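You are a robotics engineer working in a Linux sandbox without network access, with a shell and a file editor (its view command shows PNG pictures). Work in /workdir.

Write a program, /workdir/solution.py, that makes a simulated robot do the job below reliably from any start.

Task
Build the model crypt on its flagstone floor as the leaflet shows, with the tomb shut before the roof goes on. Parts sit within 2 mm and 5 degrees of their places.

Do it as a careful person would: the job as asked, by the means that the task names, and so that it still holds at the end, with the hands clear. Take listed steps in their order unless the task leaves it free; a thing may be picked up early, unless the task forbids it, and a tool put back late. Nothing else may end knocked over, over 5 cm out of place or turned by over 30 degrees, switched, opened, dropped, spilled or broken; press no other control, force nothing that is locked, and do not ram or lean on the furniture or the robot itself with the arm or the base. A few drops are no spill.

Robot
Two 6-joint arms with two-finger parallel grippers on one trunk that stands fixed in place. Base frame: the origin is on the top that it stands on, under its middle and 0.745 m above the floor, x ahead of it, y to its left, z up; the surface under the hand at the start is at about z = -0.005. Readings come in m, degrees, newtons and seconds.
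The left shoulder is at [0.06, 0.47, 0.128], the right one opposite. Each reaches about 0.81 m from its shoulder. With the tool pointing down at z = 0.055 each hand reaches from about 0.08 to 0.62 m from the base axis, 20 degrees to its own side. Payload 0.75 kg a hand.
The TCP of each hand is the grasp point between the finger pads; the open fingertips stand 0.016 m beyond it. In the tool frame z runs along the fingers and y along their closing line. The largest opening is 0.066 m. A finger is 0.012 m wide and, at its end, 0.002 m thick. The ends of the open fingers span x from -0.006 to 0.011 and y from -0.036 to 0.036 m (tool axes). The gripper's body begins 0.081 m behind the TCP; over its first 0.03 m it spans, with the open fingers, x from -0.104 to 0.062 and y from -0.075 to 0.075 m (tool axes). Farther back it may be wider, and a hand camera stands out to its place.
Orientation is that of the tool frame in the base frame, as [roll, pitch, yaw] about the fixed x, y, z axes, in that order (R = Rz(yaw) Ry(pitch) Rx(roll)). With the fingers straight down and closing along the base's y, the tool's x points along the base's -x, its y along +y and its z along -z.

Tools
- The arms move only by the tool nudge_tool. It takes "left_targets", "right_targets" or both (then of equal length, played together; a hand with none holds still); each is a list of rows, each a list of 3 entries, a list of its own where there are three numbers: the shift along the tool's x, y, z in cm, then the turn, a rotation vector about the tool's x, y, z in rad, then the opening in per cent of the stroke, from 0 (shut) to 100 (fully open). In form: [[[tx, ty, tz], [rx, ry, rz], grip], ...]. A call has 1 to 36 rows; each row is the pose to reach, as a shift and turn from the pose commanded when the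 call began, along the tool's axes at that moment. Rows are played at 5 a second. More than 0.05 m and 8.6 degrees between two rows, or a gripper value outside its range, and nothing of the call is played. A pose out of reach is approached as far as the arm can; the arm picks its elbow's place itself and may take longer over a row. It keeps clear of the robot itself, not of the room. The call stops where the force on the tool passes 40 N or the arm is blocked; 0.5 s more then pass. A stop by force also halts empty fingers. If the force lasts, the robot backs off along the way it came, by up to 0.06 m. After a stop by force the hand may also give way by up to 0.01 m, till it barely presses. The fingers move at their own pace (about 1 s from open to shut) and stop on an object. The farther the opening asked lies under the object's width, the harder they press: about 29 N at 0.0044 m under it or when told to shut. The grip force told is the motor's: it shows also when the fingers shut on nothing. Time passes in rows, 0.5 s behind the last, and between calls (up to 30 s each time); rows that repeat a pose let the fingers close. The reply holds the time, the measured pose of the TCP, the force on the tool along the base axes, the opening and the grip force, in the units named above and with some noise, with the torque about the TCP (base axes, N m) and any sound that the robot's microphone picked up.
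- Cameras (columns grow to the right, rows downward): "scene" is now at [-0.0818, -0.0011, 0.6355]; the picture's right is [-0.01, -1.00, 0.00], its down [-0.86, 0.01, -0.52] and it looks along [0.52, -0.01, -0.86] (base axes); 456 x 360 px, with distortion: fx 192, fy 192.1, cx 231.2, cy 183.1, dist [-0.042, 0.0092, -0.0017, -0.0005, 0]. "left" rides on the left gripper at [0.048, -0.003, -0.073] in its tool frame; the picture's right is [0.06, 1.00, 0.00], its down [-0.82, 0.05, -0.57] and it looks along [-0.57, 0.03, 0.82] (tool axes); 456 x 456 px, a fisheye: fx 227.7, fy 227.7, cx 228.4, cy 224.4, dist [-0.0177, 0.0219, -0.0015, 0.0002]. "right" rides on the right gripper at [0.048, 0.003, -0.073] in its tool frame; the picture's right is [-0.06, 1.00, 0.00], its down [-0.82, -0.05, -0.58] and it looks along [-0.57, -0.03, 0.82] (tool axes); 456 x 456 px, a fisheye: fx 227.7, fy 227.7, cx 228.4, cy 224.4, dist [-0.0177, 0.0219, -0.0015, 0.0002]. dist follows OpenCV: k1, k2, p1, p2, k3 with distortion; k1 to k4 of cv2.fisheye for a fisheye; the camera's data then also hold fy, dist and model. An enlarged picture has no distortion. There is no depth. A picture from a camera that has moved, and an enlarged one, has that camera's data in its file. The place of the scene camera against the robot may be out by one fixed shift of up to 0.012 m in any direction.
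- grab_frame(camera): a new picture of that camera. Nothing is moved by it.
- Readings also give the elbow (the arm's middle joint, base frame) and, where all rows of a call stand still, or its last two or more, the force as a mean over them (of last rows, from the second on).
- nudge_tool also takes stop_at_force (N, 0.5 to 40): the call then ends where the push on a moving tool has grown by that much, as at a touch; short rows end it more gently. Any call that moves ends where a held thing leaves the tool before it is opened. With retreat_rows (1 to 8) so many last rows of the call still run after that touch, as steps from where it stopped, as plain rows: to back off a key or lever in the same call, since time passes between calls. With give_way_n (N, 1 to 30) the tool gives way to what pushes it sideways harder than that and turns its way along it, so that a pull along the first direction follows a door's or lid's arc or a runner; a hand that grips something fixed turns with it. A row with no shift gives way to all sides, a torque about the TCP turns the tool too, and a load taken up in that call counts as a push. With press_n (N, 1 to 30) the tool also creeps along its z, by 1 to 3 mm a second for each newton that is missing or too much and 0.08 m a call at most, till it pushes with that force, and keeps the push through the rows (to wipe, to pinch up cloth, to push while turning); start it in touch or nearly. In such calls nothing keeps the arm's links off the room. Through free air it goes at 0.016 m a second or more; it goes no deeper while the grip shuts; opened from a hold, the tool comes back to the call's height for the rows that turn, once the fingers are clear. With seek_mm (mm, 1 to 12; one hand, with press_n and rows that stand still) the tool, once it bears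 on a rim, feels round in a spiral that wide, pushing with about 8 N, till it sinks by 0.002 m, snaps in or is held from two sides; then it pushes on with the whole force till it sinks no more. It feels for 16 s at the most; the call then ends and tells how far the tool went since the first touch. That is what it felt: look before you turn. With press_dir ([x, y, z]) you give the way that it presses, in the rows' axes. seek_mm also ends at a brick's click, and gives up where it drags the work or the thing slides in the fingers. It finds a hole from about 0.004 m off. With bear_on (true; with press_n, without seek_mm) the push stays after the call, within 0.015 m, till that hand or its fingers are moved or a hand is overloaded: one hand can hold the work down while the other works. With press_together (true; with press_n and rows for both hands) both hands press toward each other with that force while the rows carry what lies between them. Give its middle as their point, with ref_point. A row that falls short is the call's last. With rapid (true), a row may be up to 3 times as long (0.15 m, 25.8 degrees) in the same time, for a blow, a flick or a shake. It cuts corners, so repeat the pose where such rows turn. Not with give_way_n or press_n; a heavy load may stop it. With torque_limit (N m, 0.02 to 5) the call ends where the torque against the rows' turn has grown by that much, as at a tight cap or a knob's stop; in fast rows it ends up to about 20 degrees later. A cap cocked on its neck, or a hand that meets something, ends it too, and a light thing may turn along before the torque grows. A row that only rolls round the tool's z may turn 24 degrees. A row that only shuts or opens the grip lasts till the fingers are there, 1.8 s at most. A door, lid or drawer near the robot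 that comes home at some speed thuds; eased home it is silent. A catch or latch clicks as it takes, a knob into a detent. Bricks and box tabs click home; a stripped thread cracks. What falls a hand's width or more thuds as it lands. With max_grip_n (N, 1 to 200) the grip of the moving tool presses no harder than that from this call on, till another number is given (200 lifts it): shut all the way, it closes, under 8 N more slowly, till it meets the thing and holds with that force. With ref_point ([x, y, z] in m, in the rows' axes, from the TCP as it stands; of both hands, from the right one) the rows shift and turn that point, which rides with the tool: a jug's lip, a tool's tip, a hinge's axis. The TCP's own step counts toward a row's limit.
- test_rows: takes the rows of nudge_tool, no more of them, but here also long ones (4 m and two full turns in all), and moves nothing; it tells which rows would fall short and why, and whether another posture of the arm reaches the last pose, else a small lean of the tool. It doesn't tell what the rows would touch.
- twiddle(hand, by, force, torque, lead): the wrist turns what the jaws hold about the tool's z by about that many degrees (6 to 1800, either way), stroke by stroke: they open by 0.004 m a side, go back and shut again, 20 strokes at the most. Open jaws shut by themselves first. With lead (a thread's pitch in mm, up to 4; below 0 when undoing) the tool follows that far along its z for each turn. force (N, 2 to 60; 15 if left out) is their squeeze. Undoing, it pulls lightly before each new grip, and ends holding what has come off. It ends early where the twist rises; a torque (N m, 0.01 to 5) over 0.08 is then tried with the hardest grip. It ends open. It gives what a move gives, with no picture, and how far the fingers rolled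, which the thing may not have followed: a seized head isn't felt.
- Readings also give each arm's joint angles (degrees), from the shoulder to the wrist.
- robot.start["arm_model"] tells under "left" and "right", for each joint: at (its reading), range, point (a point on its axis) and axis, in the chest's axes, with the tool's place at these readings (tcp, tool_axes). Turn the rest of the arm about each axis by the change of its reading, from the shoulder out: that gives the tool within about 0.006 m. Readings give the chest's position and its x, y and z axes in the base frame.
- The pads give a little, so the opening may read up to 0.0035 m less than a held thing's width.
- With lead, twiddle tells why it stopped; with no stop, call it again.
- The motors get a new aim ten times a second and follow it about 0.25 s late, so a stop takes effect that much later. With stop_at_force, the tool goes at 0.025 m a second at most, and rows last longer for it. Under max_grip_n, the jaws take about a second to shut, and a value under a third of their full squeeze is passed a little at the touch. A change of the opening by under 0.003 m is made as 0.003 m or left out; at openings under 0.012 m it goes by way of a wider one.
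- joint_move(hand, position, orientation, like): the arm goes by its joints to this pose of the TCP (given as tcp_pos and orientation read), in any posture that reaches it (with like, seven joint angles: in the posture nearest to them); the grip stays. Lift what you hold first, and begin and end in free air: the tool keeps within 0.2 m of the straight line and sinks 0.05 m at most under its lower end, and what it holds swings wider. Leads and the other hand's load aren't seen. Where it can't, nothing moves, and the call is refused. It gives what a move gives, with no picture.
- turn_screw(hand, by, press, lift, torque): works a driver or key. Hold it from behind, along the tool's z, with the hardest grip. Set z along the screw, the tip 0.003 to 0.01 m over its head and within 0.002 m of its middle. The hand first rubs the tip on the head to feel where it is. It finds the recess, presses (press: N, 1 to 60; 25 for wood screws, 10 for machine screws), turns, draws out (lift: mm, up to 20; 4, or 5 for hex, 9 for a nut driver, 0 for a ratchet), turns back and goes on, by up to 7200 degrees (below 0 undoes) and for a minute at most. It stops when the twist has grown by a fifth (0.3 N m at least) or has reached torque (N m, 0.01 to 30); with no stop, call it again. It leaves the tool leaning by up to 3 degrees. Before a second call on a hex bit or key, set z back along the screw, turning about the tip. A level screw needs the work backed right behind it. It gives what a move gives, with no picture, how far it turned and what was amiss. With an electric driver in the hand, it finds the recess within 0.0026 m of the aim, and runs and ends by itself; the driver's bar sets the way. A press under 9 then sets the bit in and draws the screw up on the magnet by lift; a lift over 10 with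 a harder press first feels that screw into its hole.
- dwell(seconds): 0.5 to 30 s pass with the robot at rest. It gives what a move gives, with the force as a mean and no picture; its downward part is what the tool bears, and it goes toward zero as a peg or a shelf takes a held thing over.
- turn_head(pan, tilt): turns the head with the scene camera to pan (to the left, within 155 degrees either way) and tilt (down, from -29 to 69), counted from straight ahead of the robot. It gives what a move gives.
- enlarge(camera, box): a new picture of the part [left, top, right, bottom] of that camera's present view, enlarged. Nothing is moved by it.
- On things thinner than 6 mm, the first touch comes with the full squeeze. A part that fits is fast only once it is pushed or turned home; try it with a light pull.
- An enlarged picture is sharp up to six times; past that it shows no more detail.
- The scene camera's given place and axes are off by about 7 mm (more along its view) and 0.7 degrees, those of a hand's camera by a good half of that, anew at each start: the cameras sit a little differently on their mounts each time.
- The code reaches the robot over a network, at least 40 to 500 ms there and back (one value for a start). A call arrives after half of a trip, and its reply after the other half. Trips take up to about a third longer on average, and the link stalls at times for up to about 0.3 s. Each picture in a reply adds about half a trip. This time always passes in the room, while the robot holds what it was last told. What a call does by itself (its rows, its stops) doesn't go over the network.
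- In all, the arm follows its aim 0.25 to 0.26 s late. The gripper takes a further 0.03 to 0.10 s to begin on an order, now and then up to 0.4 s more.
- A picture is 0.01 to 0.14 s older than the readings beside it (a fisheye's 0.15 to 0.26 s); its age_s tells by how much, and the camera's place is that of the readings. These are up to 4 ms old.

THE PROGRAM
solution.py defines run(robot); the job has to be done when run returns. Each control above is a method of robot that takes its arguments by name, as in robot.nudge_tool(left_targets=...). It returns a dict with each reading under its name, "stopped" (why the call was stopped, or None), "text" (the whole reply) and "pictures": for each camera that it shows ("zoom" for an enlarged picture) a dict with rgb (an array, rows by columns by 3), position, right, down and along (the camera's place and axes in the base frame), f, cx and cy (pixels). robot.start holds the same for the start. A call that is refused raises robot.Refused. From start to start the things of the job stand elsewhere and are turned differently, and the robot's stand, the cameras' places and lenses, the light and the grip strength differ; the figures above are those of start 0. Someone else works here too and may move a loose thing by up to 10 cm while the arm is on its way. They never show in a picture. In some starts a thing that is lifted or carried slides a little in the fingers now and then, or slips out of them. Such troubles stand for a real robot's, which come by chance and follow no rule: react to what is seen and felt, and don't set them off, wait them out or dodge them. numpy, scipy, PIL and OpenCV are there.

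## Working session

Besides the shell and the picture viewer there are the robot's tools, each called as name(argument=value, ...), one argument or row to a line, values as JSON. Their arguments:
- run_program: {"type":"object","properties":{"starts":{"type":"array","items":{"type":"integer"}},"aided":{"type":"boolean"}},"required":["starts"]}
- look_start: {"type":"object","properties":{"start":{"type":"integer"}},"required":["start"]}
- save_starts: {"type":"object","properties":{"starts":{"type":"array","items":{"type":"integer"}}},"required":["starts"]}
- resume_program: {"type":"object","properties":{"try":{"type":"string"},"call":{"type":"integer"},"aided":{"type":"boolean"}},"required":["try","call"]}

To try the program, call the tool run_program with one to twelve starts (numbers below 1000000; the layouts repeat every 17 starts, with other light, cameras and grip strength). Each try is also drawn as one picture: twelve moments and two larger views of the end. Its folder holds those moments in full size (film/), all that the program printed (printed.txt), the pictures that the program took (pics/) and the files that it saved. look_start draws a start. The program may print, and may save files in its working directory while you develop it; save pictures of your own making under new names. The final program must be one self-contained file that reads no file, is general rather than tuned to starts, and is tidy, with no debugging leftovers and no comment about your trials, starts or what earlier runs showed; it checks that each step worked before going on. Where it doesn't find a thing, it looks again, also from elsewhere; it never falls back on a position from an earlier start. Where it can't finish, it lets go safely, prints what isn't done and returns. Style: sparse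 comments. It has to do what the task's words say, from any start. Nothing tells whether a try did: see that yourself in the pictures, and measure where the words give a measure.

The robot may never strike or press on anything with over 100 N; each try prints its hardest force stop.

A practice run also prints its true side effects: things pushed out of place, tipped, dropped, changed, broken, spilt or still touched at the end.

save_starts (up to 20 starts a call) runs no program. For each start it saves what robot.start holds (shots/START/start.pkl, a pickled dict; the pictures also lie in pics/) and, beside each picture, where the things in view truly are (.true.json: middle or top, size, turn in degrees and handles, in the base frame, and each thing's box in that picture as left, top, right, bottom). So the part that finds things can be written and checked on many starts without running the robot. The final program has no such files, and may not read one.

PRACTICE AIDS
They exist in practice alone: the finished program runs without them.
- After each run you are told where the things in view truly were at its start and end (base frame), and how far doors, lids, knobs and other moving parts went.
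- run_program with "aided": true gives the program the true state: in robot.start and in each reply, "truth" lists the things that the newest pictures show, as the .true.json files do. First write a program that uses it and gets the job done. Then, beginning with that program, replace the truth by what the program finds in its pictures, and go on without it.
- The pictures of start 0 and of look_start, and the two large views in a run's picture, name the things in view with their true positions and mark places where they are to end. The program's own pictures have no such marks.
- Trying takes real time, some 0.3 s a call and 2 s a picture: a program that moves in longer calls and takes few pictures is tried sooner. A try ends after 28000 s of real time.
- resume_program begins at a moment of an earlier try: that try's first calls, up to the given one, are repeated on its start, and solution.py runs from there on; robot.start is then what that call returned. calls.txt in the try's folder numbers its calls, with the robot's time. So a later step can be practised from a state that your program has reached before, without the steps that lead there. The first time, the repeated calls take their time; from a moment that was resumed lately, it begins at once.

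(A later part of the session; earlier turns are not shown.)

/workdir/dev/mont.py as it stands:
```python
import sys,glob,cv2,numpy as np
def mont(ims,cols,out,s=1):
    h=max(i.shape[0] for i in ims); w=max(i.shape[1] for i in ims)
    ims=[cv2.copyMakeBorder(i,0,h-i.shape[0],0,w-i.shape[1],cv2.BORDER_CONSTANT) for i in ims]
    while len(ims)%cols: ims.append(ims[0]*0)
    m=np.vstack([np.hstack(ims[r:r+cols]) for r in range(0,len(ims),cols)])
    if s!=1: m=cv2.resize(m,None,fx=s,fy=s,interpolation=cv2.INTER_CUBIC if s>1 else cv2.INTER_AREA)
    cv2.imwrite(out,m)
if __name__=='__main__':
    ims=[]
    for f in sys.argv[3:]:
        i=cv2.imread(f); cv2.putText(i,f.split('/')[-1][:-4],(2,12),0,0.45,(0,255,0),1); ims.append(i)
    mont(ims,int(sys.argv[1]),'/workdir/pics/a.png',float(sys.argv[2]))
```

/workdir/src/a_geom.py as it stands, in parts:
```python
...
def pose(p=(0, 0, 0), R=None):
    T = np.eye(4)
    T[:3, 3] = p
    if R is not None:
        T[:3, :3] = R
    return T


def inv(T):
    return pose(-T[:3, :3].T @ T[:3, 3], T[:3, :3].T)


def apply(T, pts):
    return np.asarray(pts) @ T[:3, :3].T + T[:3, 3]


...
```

run_program(
  starts=[30,31,21,27,20,29],
  aided=true,
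)

```text
start 30: the program ran to its end; ended at 108 s after 79 calls; force stops 0; side effects: none; picture: runs/008_start30/film.png
truly, at the start (base frame, m): crypt floor middle [0.316, -0.089, 0.013], turned -6.0 degrees; crypt pillar middle [0.213, 0.229, 0.047], turned -90.0 degrees; crypt pillar middle [0.121, -0.028, 0.006], turned -162.0 degrees; crypt pillar middle [0.193, 0.085, 0.04], turned -106.0 degrees; crypt pillar middle [0.157, 0.128, 0.031], turned 132.0 degrees; crypt pillar middle [0.168, 0.177, 0.018], turned 0.0 degrees; crypt pillar middle [0.267, 0.125, 0.047], turned -90.0 degrees; plain wall middle [0.45, 0.156, 0.038], turned -90.0 degrees; window wall middle [0.318, -0.273, 0.038], turned -90.0 degrees; window wall middle [0.4, 0.157, 0.038], turned -90.0 degrees; plain wall middle [0.268, -0.273, 0.038], turned -90.0 degrees; barred wall middle [0.35, 0.157, 0.038], turned -90.0 degrees; door wall middle [0.218, -0.273, 0.038], turned -90.0 degrees; stone tomb middle [0.305, 0.302, 0.015], turned -128.0 degrees; tomb lid middle [0.474, 0.337, 0.014], turned -44.0 degrees; stone well middle [0.117, 0.231, 0.007], turned -96.0 degrees
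truly, at the end (base frame, m): crypt floor middle [0.316, -0.089, 0.013], turned -6.0 degrees; crypt pillar middle [0.213, 0.229, 0.047], turned -90.0 degrees; crypt pillar middle [0.121, -0.028, 0.006], turned -162.0 degrees; crypt pillar middle [0.193, 0.085, 0.04], turned -106.0 degrees; crypt pillar middle [0.157, 0.128, 0.031], turned 132.0 degrees; crypt pillar middle [0.168, 0.177, 0.018], turned 0.0 degrees; crypt pillar middle [0.267, 0.125, 0.047], turned -90.0 degrees; plain wall middle [0.45, 0.156, 0.038], turned -90.0 degrees; window wall middle [0.318, -0.273, 0.038], turned -90.0 degrees; window wall middle [0.4, 0.157, 0.038], turned -90.0 degrees; plain wall middle [0.268, -0.273, 0.038], turned -90.0 degrees; barred wall middle [0.35, 0.157, 0.038], turned -90.0 degrees; door wall middle [0.218, -0.273, 0.038], turned -90.0 degrees; stone tomb middle [0.305, 0.302, 0.015], turned -128.0 degrees; tomb lid middle [0.474, 0.337, 0.014], turned -44.0 degrees; stone well middle [0.117, 0.231, 0.007], turned -96.0 degrees

start 31: the program ran to its end; ended at 89 s after 79 calls; force stops 0; side effects: none; picture: runs/008_start31/film.png
truly, at the start (base frame, m): crypt floor middle [0.427, 0.025, 0.009], turned -174.0 degrees; crypt pillar middle [0.151, 0.138, 0.002], turned -23.0 degrees; crypt pillar middle [0.223, 0.002, 0.011], turned -154.0 degrees; crypt pillar middle [0.351, 0.25, 0.023], turned 0.0 degrees; crypt pillar middle [0.227, 0.038, 0.036], turned 73.0 degrees; crypt pillar middle [0.291, -0.006, 0.011], turned -170.0 degrees; crypt pillar middle [0.284, 0.098, 0.011], turned 43.0 degrees; plain wall middle [0.479, 0.206, 0.034], turned -90.0 degrees; window wall middle [0.35, -0.224, 0.034], turned -90.0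 degrees; window wall middle [0.429, 0.206, 0.034], turned -90.0 degrees; plain wall middle [0.3, -0.224, 0.034], turned -90.0 degrees; barred wall middle [0.379, 0.206, 0.034], turned -90.0 degrees; door wall middle [0.25, -0.224, 0.034], turned -90.0 degrees; stone tomb middle [0.326, 0.366, 0.011], turned 70.0 degrees; tomb lid middle [0.45, 0.359, 0.01], turned 138.0 degrees; stone well middle [0.127, 0.306, 0.003], turned -144.0 degrees
truly, at the end (base frame, m): crypt floor middle [0.427, 0.025, 0.009], turned -174.0 degrees; crypt pillar middle [0.151, 0.138, 0.002], turned -23.0 degrees; crypt pillar middle [0.223, 0.002, 0.011], turned -154.0 degrees; crypt pillar middle [0.351, 0.25, 0.023], turned 0.0 degrees; crypt pillar middle [0.227, 0.038, 0.036], turned 73.0 degrees; crypt pillar middle [0.291, -0.006, 0.011], turned -170.0 degrees; crypt pillar middle [0.284, 0.098, 0.011], turned 43.0 degrees; plain wall middle [0.479, 0.206, 0.034], turned -90.0 degrees; window wall middle [0.35, -0.224, 0.034], turned -90.0 degrees; window wall middle [0.429, 0.206, 0.034], turned -90.0 degrees; plain wall middle [0.3, -0.224, 0.034], turned -90.0 degrees; barred wall middle [0.379, 0.206, 0.034], turned -90.0 degrees; door wall middle [0.25, -0.224, 0.034], turned -90.0 degrees; stone tomb middle [0.326, 0.366, 0.011], turned 70.0 degrees; tomb lid middle [0.45, 0.359, 0.01], turned 138.0 degrees; stone well middle [0.127, 0.306, 0.003], turned -144.0 degrees

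start 21: the program ran to its end; ended at 86 s after 79 calls; force stops 0; side effects: none; picture: runs/008_start21/film.png
truly, at the start (base frame, m): crypt floor middle [0.407, 0.009, 0.015], turned -99.0 degrees; crypt pillar middle [0.179, 0.167, 0.033], turned -97.0 degrees; crypt pillar middle [0.144, 0.237, 0.008], turned -112.0 degrees; crypt pillar middle [0.225, -0.026, 0.042], turned -155.0 degrees; crypt pillar middle [0.152, 0.104, 0.008], turned 64.0 degrees; crypt pillar middle [0.246, 0.001, 0.017], turned 62.0 degrees; crypt pillar middle [0.214, 0.091, 0.017], turned -14.0 degrees; plain wall middle [0.47, 0.22, 0.04], turned -86.0 degrees; window wall middle [0.368, -0.217, 0.04], turned -86.0 degrees; window wall middle [0.42, 0.217, 0.04], turned -86.0 degrees; plain wall middle [0.318, -0.22, 0.04], turned -86.0 degrees; barred wall middle [0.37, 0.214, 0.04], turned -86.0 degrees; door wall middle [0.268, -0.224, 0.04], turned -86.0 degrees; stone tomb middle [0.322, 0.371, 0.017], turned -3.0 degrees; tomb lid middle [0.417, 0.325, 0.016], turned -19.0 degrees; stone well middle [0.046, 0.26, 0.009], turned -21.0 degrees
truly, at the end (base frame, m): crypt floor middle [0.407, 0.009, 0.015], turned -99.0 degrees; crypt pillar middle [0.179, 0.167, 0.033], turned -97.0 degrees; crypt pillar middle [0.144, 0.237, 0.008], turned -112.0 degrees; crypt pillar middle [0.225, -0.026, 0.042], turned -155.0 degrees; crypt pillar middle [0.152, 0.104, 0.008], turned 64.0 degrees; crypt pillar middle [0.246, 0.001, 0.017], turned 62.0 degrees; crypt pillar middle [0.214, 0.091, 0.017], turned -14.0 degrees; plain wall middle [0.47, 0.22, 0.04], turned -86.0 degrees; window wall middle [0.368, -0.217, 0.04], turned -86.0 degrees; window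 wall middle [0.42, 0.217, 0.04], turned -86.0 degrees; plain wall middle [0.318, -0.22, 0.04], turned -86.0 degrees; barred wall middle [0.37, 0.214, 0.04], turned -86.0 degrees; door wall middle [0.268, -0.224, 0.04], turned -86.0 degrees; stone tomb middle [0.322, 0.371, 0.017], turned -3.0 degrees; tomb lid middle [0.417, 0.325, 0.016], turned -19.0 degrees; stone well middle [0.046, 0.26, 0.009], turned -21.0 degrees

start 27: the program ran to its end; ended at 75 s after 79 calls; force stops 0; side effects: none; picture: runs/008_start27/film.png
truly, at the start (base frame, m): crypt floor middle [0.373, 0.018, 0.016], turned 170.0 degrees; crypt pillar middle [0.142, 0.128, 0.009], turned -172.0 degrees; crypt pillar middle [0.197, -0.06, 0.044], turned 163.0 degrees; crypt pillar middle [0.202, -0.004, 0.044], turned 129.0 degrees; crypt pillar middle [0.115, 0.076, 0.009], turned 3.0 degrees; crypt pillar middle [0.121, 0.206, 0.009], turned -82.0 degrees; crypt pillar middle [0.136, 0.177, 0.009], turned 174.0 degrees; plain wall middle [0.455, 0.194, 0.041], turned -89.0 degrees; window wall middle [0.332, -0.238, 0.041], turned -89.0 degrees; window wall middle [0.405, 0.193, 0.041], turned -89.0 degrees; plain wall middle [0.282, -0.239, 0.041], turned -89.0 degrees; barred wall middle [0.355, 0.192, 0.041], turned -89.0 degrees; door wall middle [0.232, -0.24, 0.041], turned -89.0 degrees; stone tomb middle [0.312, 0.326, 0.018], turned -89.0 degrees; tomb lid middle [0.426, 0.32, 0.018], turned -143.0 degrees; stone well middle [0.05, 0.274, 0.01], turned -98.0 degrees
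truly, at the end (base frame, m): crypt floor middle [0.373, 0.018, 0.016], turned 170.0 degrees; crypt pillar middle [0.142, 0.128, 0.009], turned -172.0 degrees; crypt pillar middle [0.197, -0.06, 0.044], turned 163.0 degrees; crypt pillar middle [0.202, -0.004, 0.044], turned 129.0 degrees; crypt pillar middle [0.115, 0.076, 0.009], turned 3.0 degrees; crypt pillar middle [0.121, 0.206, 0.009], turned -82.0 degrees; crypt pillar middle [0.136, 0.177, 0.009], turned 174.0 degrees; plain wall middle [0.455, 0.194, 0.041], turned -89.0 degrees; window wall middle [0.332, -0.238, 0.041], turned -89.0 degrees; window wall middle [0.405, 0.193, 0.041], turned -89.0 degrees; plain wall middle [0.282, -0.239, 0.041], turned -89.0 degrees; barred wall middle [0.355, 0.192, 0.041], turned -89.0 degrees; door wall middle [0.232, -0.24, 0.041], turned -89.0 degrees; stone tomb middle [0.312, 0.326, 0.018], turned -89.0 degrees; tomb lid middle [0.426, 0.32, 0.018], turned -143.0 degrees; stone well middle [0.05, 0.274, 0.01], turned -98.0 degrees

start 20: the program ran to its end; ended at 73 s after 79 calls; force stops 0; side effects: none; picture: runs/008_start20/film.png
truly, at the start (base frame, m): crypt floor middle [0.438, -0.018, 0.015], turned -85.0 degrees; crypt pillar middle [0.283, -0.037, 0.042], turned -118.0 degrees; crypt pillar middle [0.277, -0.13, 0.042], turned -135.0 degrees; crypt pillar middle [0.32, -0.129, 0.042], turned 108.0 degrees; crypt pillar middle [0.151, -0.066, 0.008], turned -66.0 degrees; crypt pillar middle [0.236, 0.116, 0.042], turned 105.0 degrees; crypt pillar middle [0.316, 0.017, 0.042], turned -157.0 degrees; plain wall middle [0.463, 0.203, 0.04], turned -86.0 degrees; window wall middle [0.365, -0.235, 0.04], turned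 -86.0 degrees; window wall middle [0.414, 0.2, 0.04], turned -86.0 degrees; plain wall middle [0.315, -0.239, 0.04], turned -86.0 degrees; barred wall middle [0.364, 0.196, 0.04], turned -86.0 degrees; door wall middle [0.265, -0.242, 0.04], turned -86.0 degrees; stone tomb middle [0.303, 0.374, 0.017], turned -94.0 degrees; tomb lid middle [0.334, 0.311, 0.016], turned 157.0 degrees; stone well middle [0.14, 0.356, 0.009], turned 67.0 degrees
truly, at the end (base frame, m): crypt floor middle [0.438, -0.018, 0.015], turned -85.0 degrees; crypt pillar middle [0.283, -0.037, 0.042], turned -118.0 degrees; crypt pillar middle [0.277, -0.13, 0.042], turned -135.0 degrees; crypt pillar middle [0.32, -0.129, 0.042], turned 108.0 degrees; crypt pillar middle [0.151, -0.066, 0.008], turned -66.0 degrees; crypt pillar middle [0.236, 0.116, 0.042], turned 105.0 degrees; crypt pillar middle [0.316, 0.017, 0.042], turned -157.0 degrees; plain wall middle [0.463, 0.203, 0.04], turned -86.0 degrees; window wall middle [0.365, -0.235, 0.04], turned -86.0 degrees; window wall middle [0.414, 0.2, 0.04], turned -86.0 degrees; plain wall middle [0.315, -0.239, 0.04], turned -86.0 degrees; barred wall middle [0.364, 0.196, 0.04], turned -86.0 degrees; door wall middle [0.265, -0.242, 0.04], turned -86.0 degrees; stone tomb middle [0.303, 0.374, 0.017], turned -94.0 degrees; tomb lid middle [0.334, 0.311, 0.016], turned 157.0 degrees; stone well middle [0.14, 0.356, 0.009], turned 67.0 degrees

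start 29: the simulator could not run this start; take another
```

```bash
cd /workdir; cat > src/b_view.py <<'E'


# ---------------------------------------------------------------- pictures

class View:
    """An undistorted picture and the pose T of its camera."""

    def __init__(self, picture):
        self.rgb = np.ascontiguousarray(picture["rgb"])
        self.f, self.c = picture["f"], np.array([picture["cx"], picture["cy"]])
        u, _, vt = np.linalg.svd(np.c_[picture["right"], picture["down"], picture["along"]])
        self.T = pose(picture["position"], u @ vt)
        self.size = np.array(self.rgb.shape[1::-1])
        self.tone = np.log(cv2.GaussianBlur(self.rgb.astype(np.float32), (0, 0), 0.7) + 40)

    def project(self, pts):
        p = (pts - self.T[:3, 3]) @ self.T[:3, :3]
        return self.c + self.f * p[..., :2] / np.maximum(p[..., 2:], 1e-3)

    def rays(self, uv):
        d = (np.asarray(uv, float) - self.c) / self.f
        return np.concatenate([d, np.ones_like(d[..., :1])], -1) @ self.T[:3, :3].T

    def on_level(self, uv, z):
        d = self.rays(uv)
        return self.T[:3, 3] + d * (z - self.T[2, 3]) / d[..., 2:]

    def holds(self, uv, margin=2):
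        return np.all((uv > margin) & (uv < self.size - 1 - margin), -1)


def sample(image, uv):
    flat = np.ascontiguousarray(uv, np.float32).reshape(-1, 2)
    n = len(flat)
    grid = np.pad(flat, ((0, -n % 512 if n else 512), (0, 0))).reshape(-1, 512, 2)
    out = cv2.remap(image, grid, None, cv2.INTER_LINEAR, borderMode=cv2.BORDER_REPLICATE)
    return out.reshape(-1, *image.shape[2:])[:n].reshape(uv.shape[:-1] + image.shape[2:])


def stitch(tiles):
    """One picture from enlargements that were taken from the same camera pose."""
    f = float(np.median([t["f"] for t in tiles]))
    spans = np.array([[(np.array(p) - (t["cx"], t["cy"])) * f / t["f"] for p in ((0, 0), t["rgb"].shape[1::-1])]
                      for t in tiles])
    low = np.floor(spans[:, 0].min(0))
    size = tuple(int(n) for n in spans[:, 1].max(0) - low)
    total = np.zeros(size[::-1] + (4,), np.float32)
    for t, span in zip(tiles, spans):
        ramps = [np.clip(np.minimum(np.arange(n), np.arange(n)[::-1]) - 1, 0, 8) for n in t["rgb"].shape[:2]]
        weight = np.outer(*ramps)[..., None].astype(np.float32)
        M = np.c_[np.eye(2) * f / t["f"], span[0] - low]
        total += cv2.warpAffine(np.concatenate([t["rgb"] * weight, weight], 2), M, size)
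    rgb = (total[..., :3] / np.maximum(total[..., 3:], 1e-3)).round().astype(np.uint8)
    return dict(tiles[0], rgb=rgb, f=f, cx=-low[0], cy=-low[1])
E
cat > dev/lib.py <<'E'
import glob,pickle,sys,time
for _f in sorted(glob.glob('/workdir/src/*.py')): exec(compile(open(_f).read(),_f,'exec'))
np.set_printoptions(linewidth=200,suppress=True,precision=2)
from mont import mont
def load(p): return pickle.load(open(glob.glob(p)[0],'rb'))
def save(rgb,name='a',s=1):
    if s!=1: rgb=cv2.resize(rgb,None,fx=s,fy=s,interpolation=cv2.INTER_CUBIC if s>1 else cv2.INTER_AREA)
    cv2.imwrite(f'/workdir/pics/{name}.png',rgb[...,::-1] if rgb.ndim==3 else rgb)
E
cd dev; python3 -c "
from lib import *
o=load('../runs/008_start30/o.pkl')
print([t['f'] for t in o['tiles']])
v=View(stitch(o['tiles'])); print(v.size); save(v.rgb)
"
```

```text
[1168.3, 1201.5, 1201.2, 1164.5, 1161.9, 1199.7, 1198.0, 1159.4, 1144.3, 1168.2, 1166.5, 1141.2]
[1765 1027]
```

View /workdir/pics/a.png

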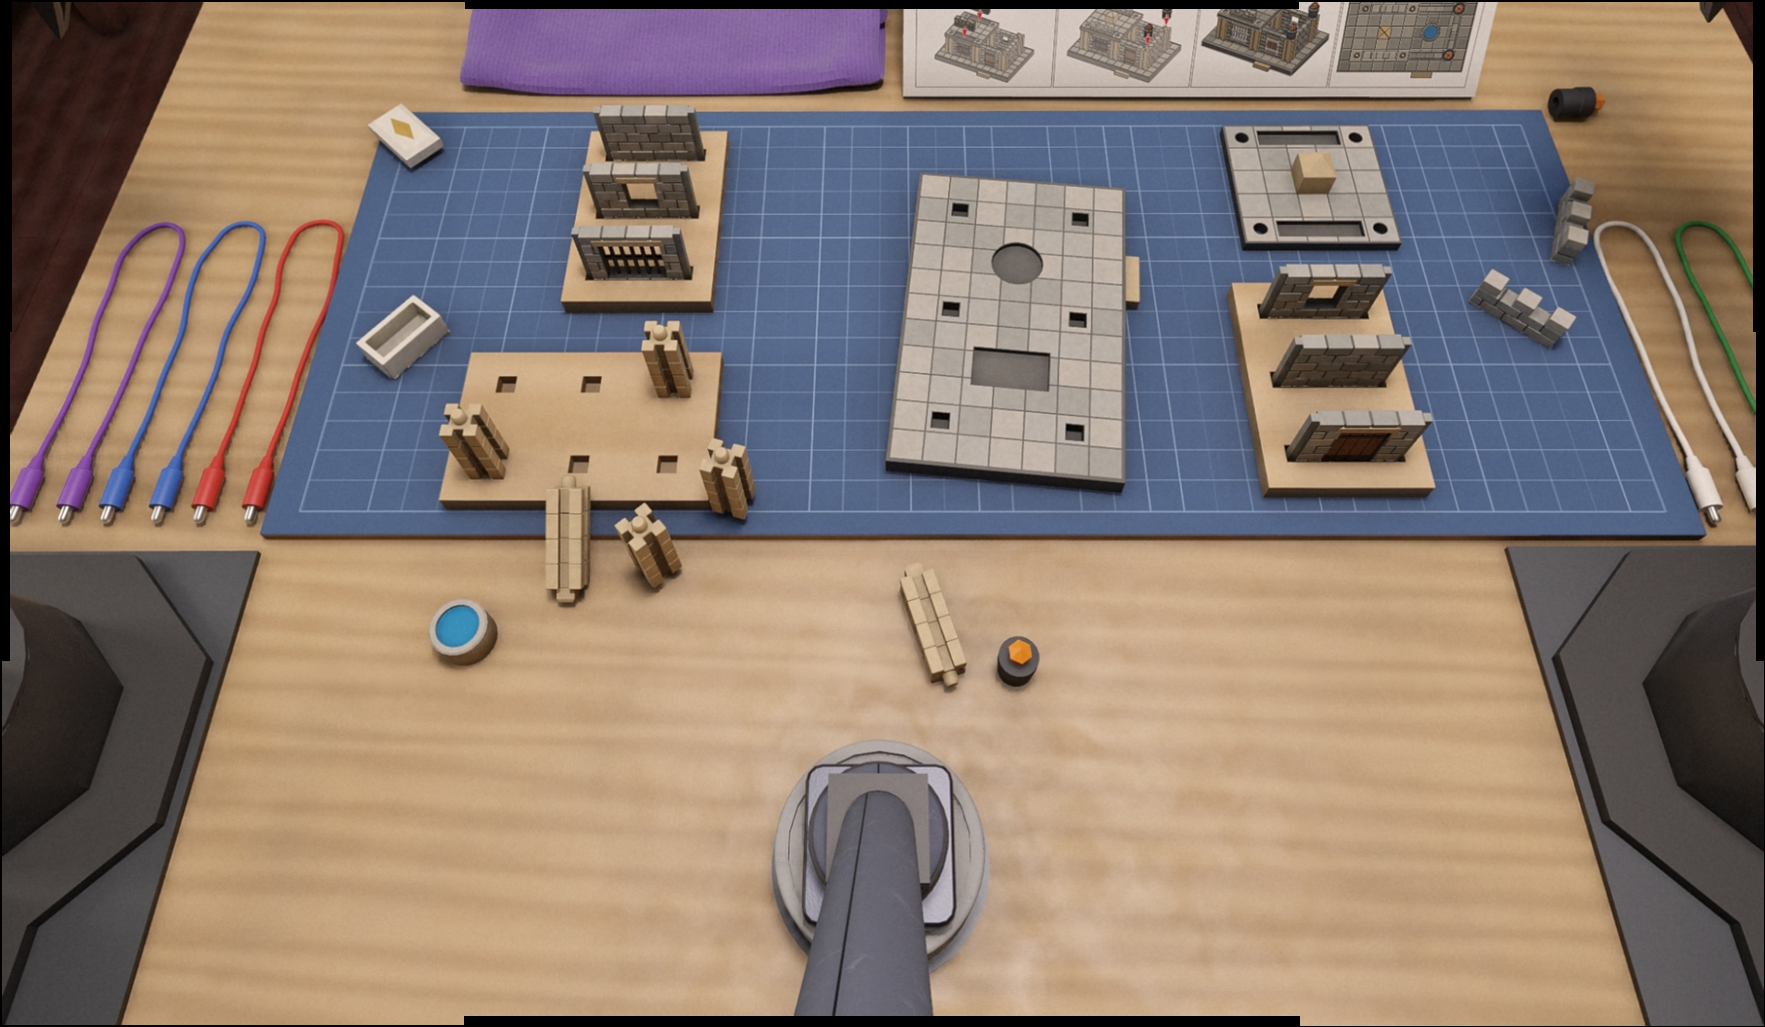

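```bash
cd /workdir/dev; python3 -c "
from lib import *
save(np.vstack([View(stitch(load(f'../runs/008_start{k}/o.pkl')['tiles'])).rgb[:760] for k in (31,21,27)]),s=0.8)
"
```

```text
Traceback (most recent call last):
  File "<string>", line 3, in <module>
    save(np.vstack([View(stitch(load(f'../runs/008_start{k}/o.pkl')['tiles'])).rgb[:760] for k in (31,21,27)]),s=0.8)
         ~~~~~~~~~^^^^^^^^^^^^^^^^^^^^^^^^^^^^^^^^^^^^^^^^^^^^^^^^^^^^^^^^^^^^^^^^^^^^^^^^^^^^^^^^^^^^^^^^^^^^
ValueError: all the input array dimensions except for the concatenation axis must match exactly, but along dimension 1, the array at index 0 has size 1767 and the array at index 1 has size 1765
```

View /workdir/pics/a.png

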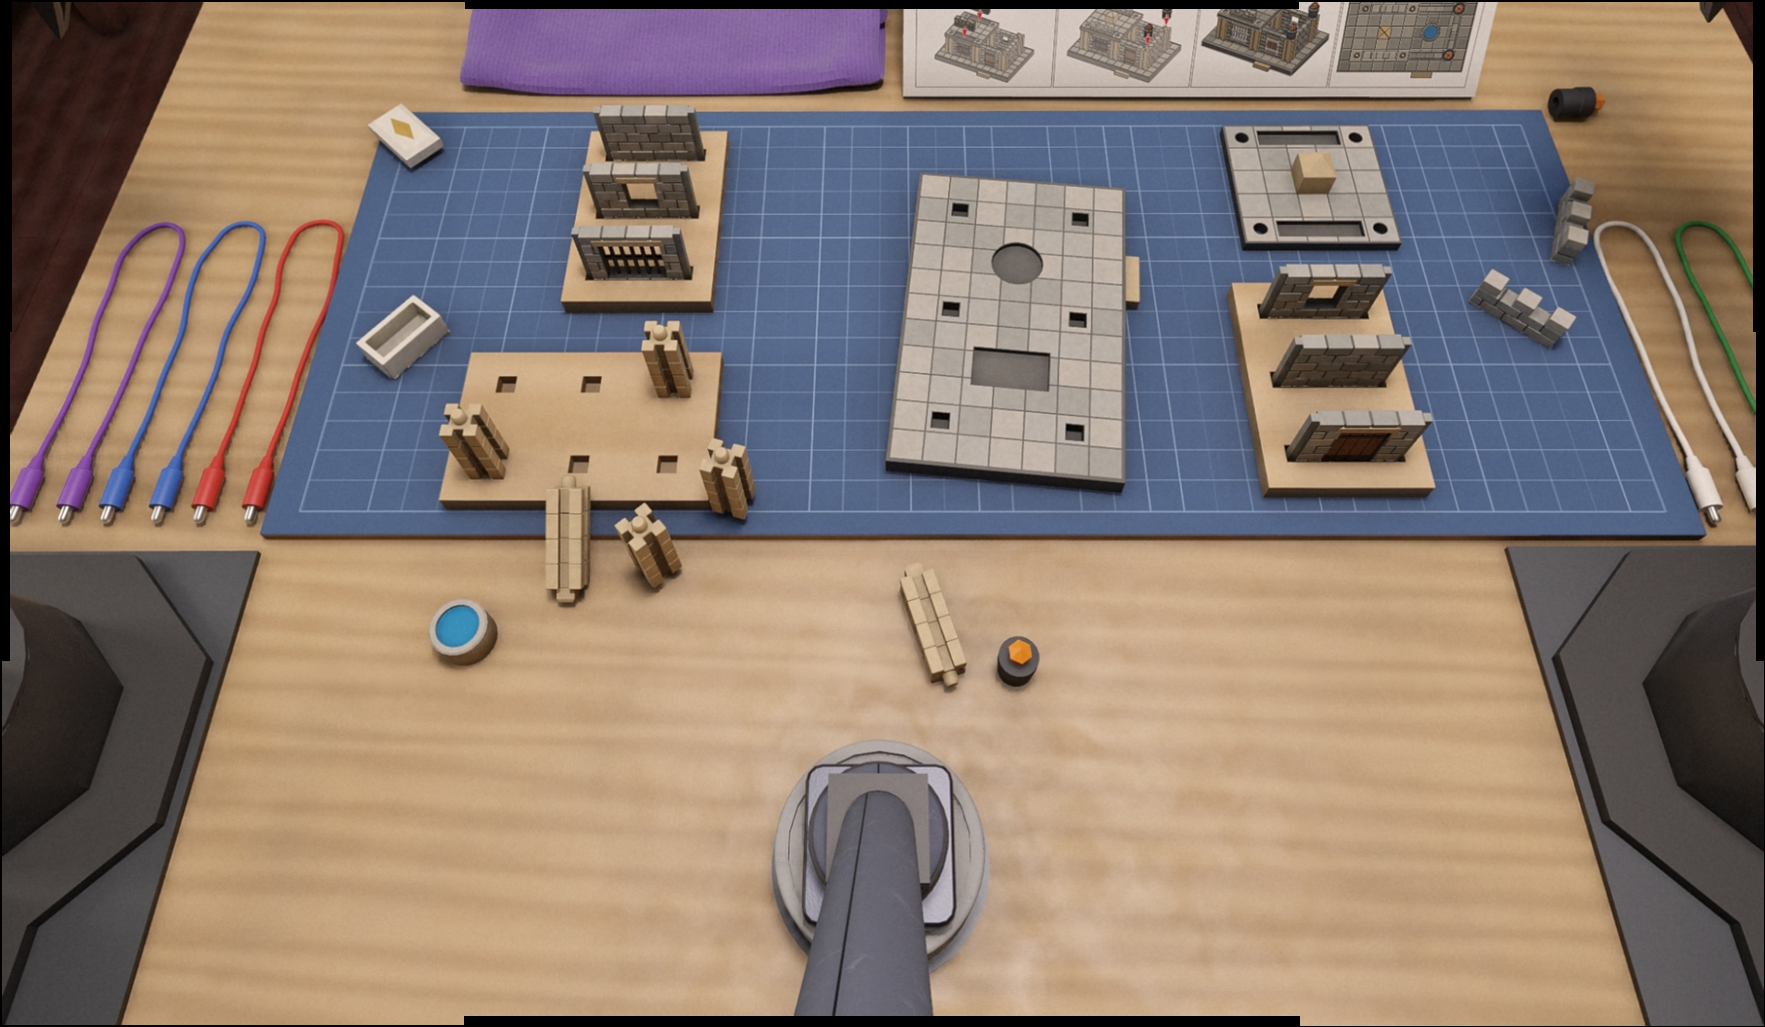

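View /workdir/pics/all1.png

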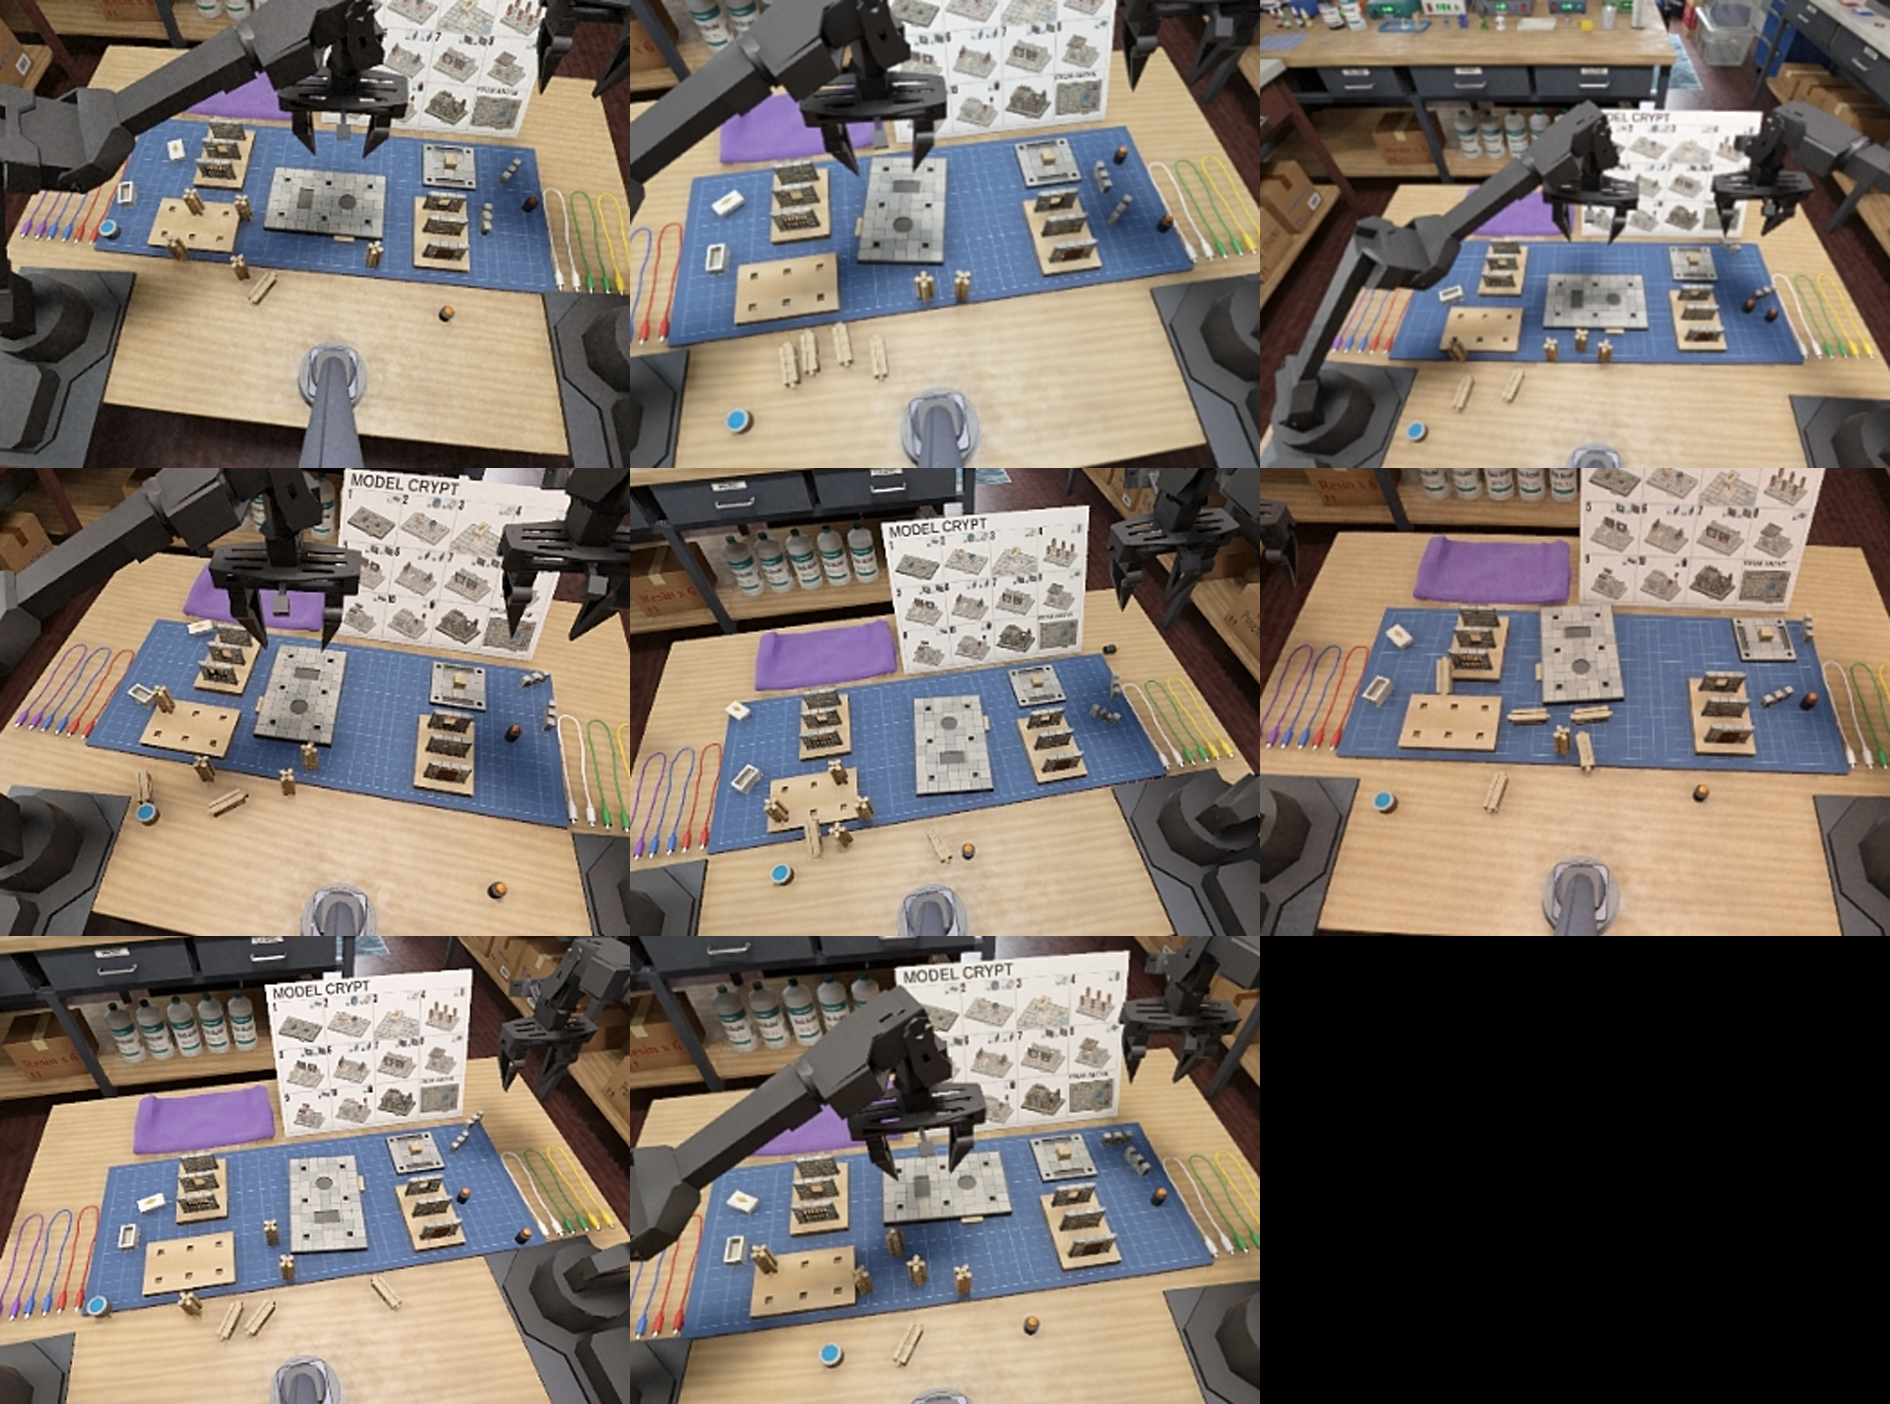

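```bash
cd /workdir/dev; python3 -c "
from lib import *
o=load('../runs/008_start30/o.pkl')
v=View(stitch(o['tiles']))
src=np.float32([(920,174),(1125,189),(1124,481),(887,462)]); dst=np.float32([(220,0),(220,150),(0,150),(0,0)])*4+(16,16)
a=cv2.warpPerspective(v.rgb,cv2.getPerspectiveTransform(src,dst.astype(np.float32)),(912,720),flags=cv2.INTER_CUBIC)
mont([f[2]['rgb'][...,::-1] for f in o['fing'][:4]],2,'../pics/b.png')
b=cv2.imread('../pics/b.png')
mont([a[...,::-1],b],2,'../pics/a.png')
for h,r,p in o['fing'][:4]:
    T=pose(r[h+'_tcp_pos'],Rotation.from_euler('xyz',r[h+'_orientation'],degrees=True).as_matrix()); w=View(p)
    print(r[h+'_gripper_width'],p['f'],w.c,(inv(T)@w.T)[:3,3]*1000,w.project(apply(T,[[0,0,0],[0,r[h+'_gripper_width']/2,0.016]])).ravel())
"
```

```text
0.0661 444.4 [229.  213.3] [ 48.05  -2.31 -72.93] [225.72 200.34 370.5  169.24]
0.0399 444.4 [229.  213.3] [ 48.09  -2.43 -72.81] [226.25 200.94 314.19 166.64]
0.0199 444.4 [229.  213.3] [ 48.09  -2.43 -72.81] [226.24 201.08 270.43 164.38]
0.0 444.4 [229.  213.3] [ 48.09  -2.43 -72.81] [226.16 201.24 226.51 162.14]
```

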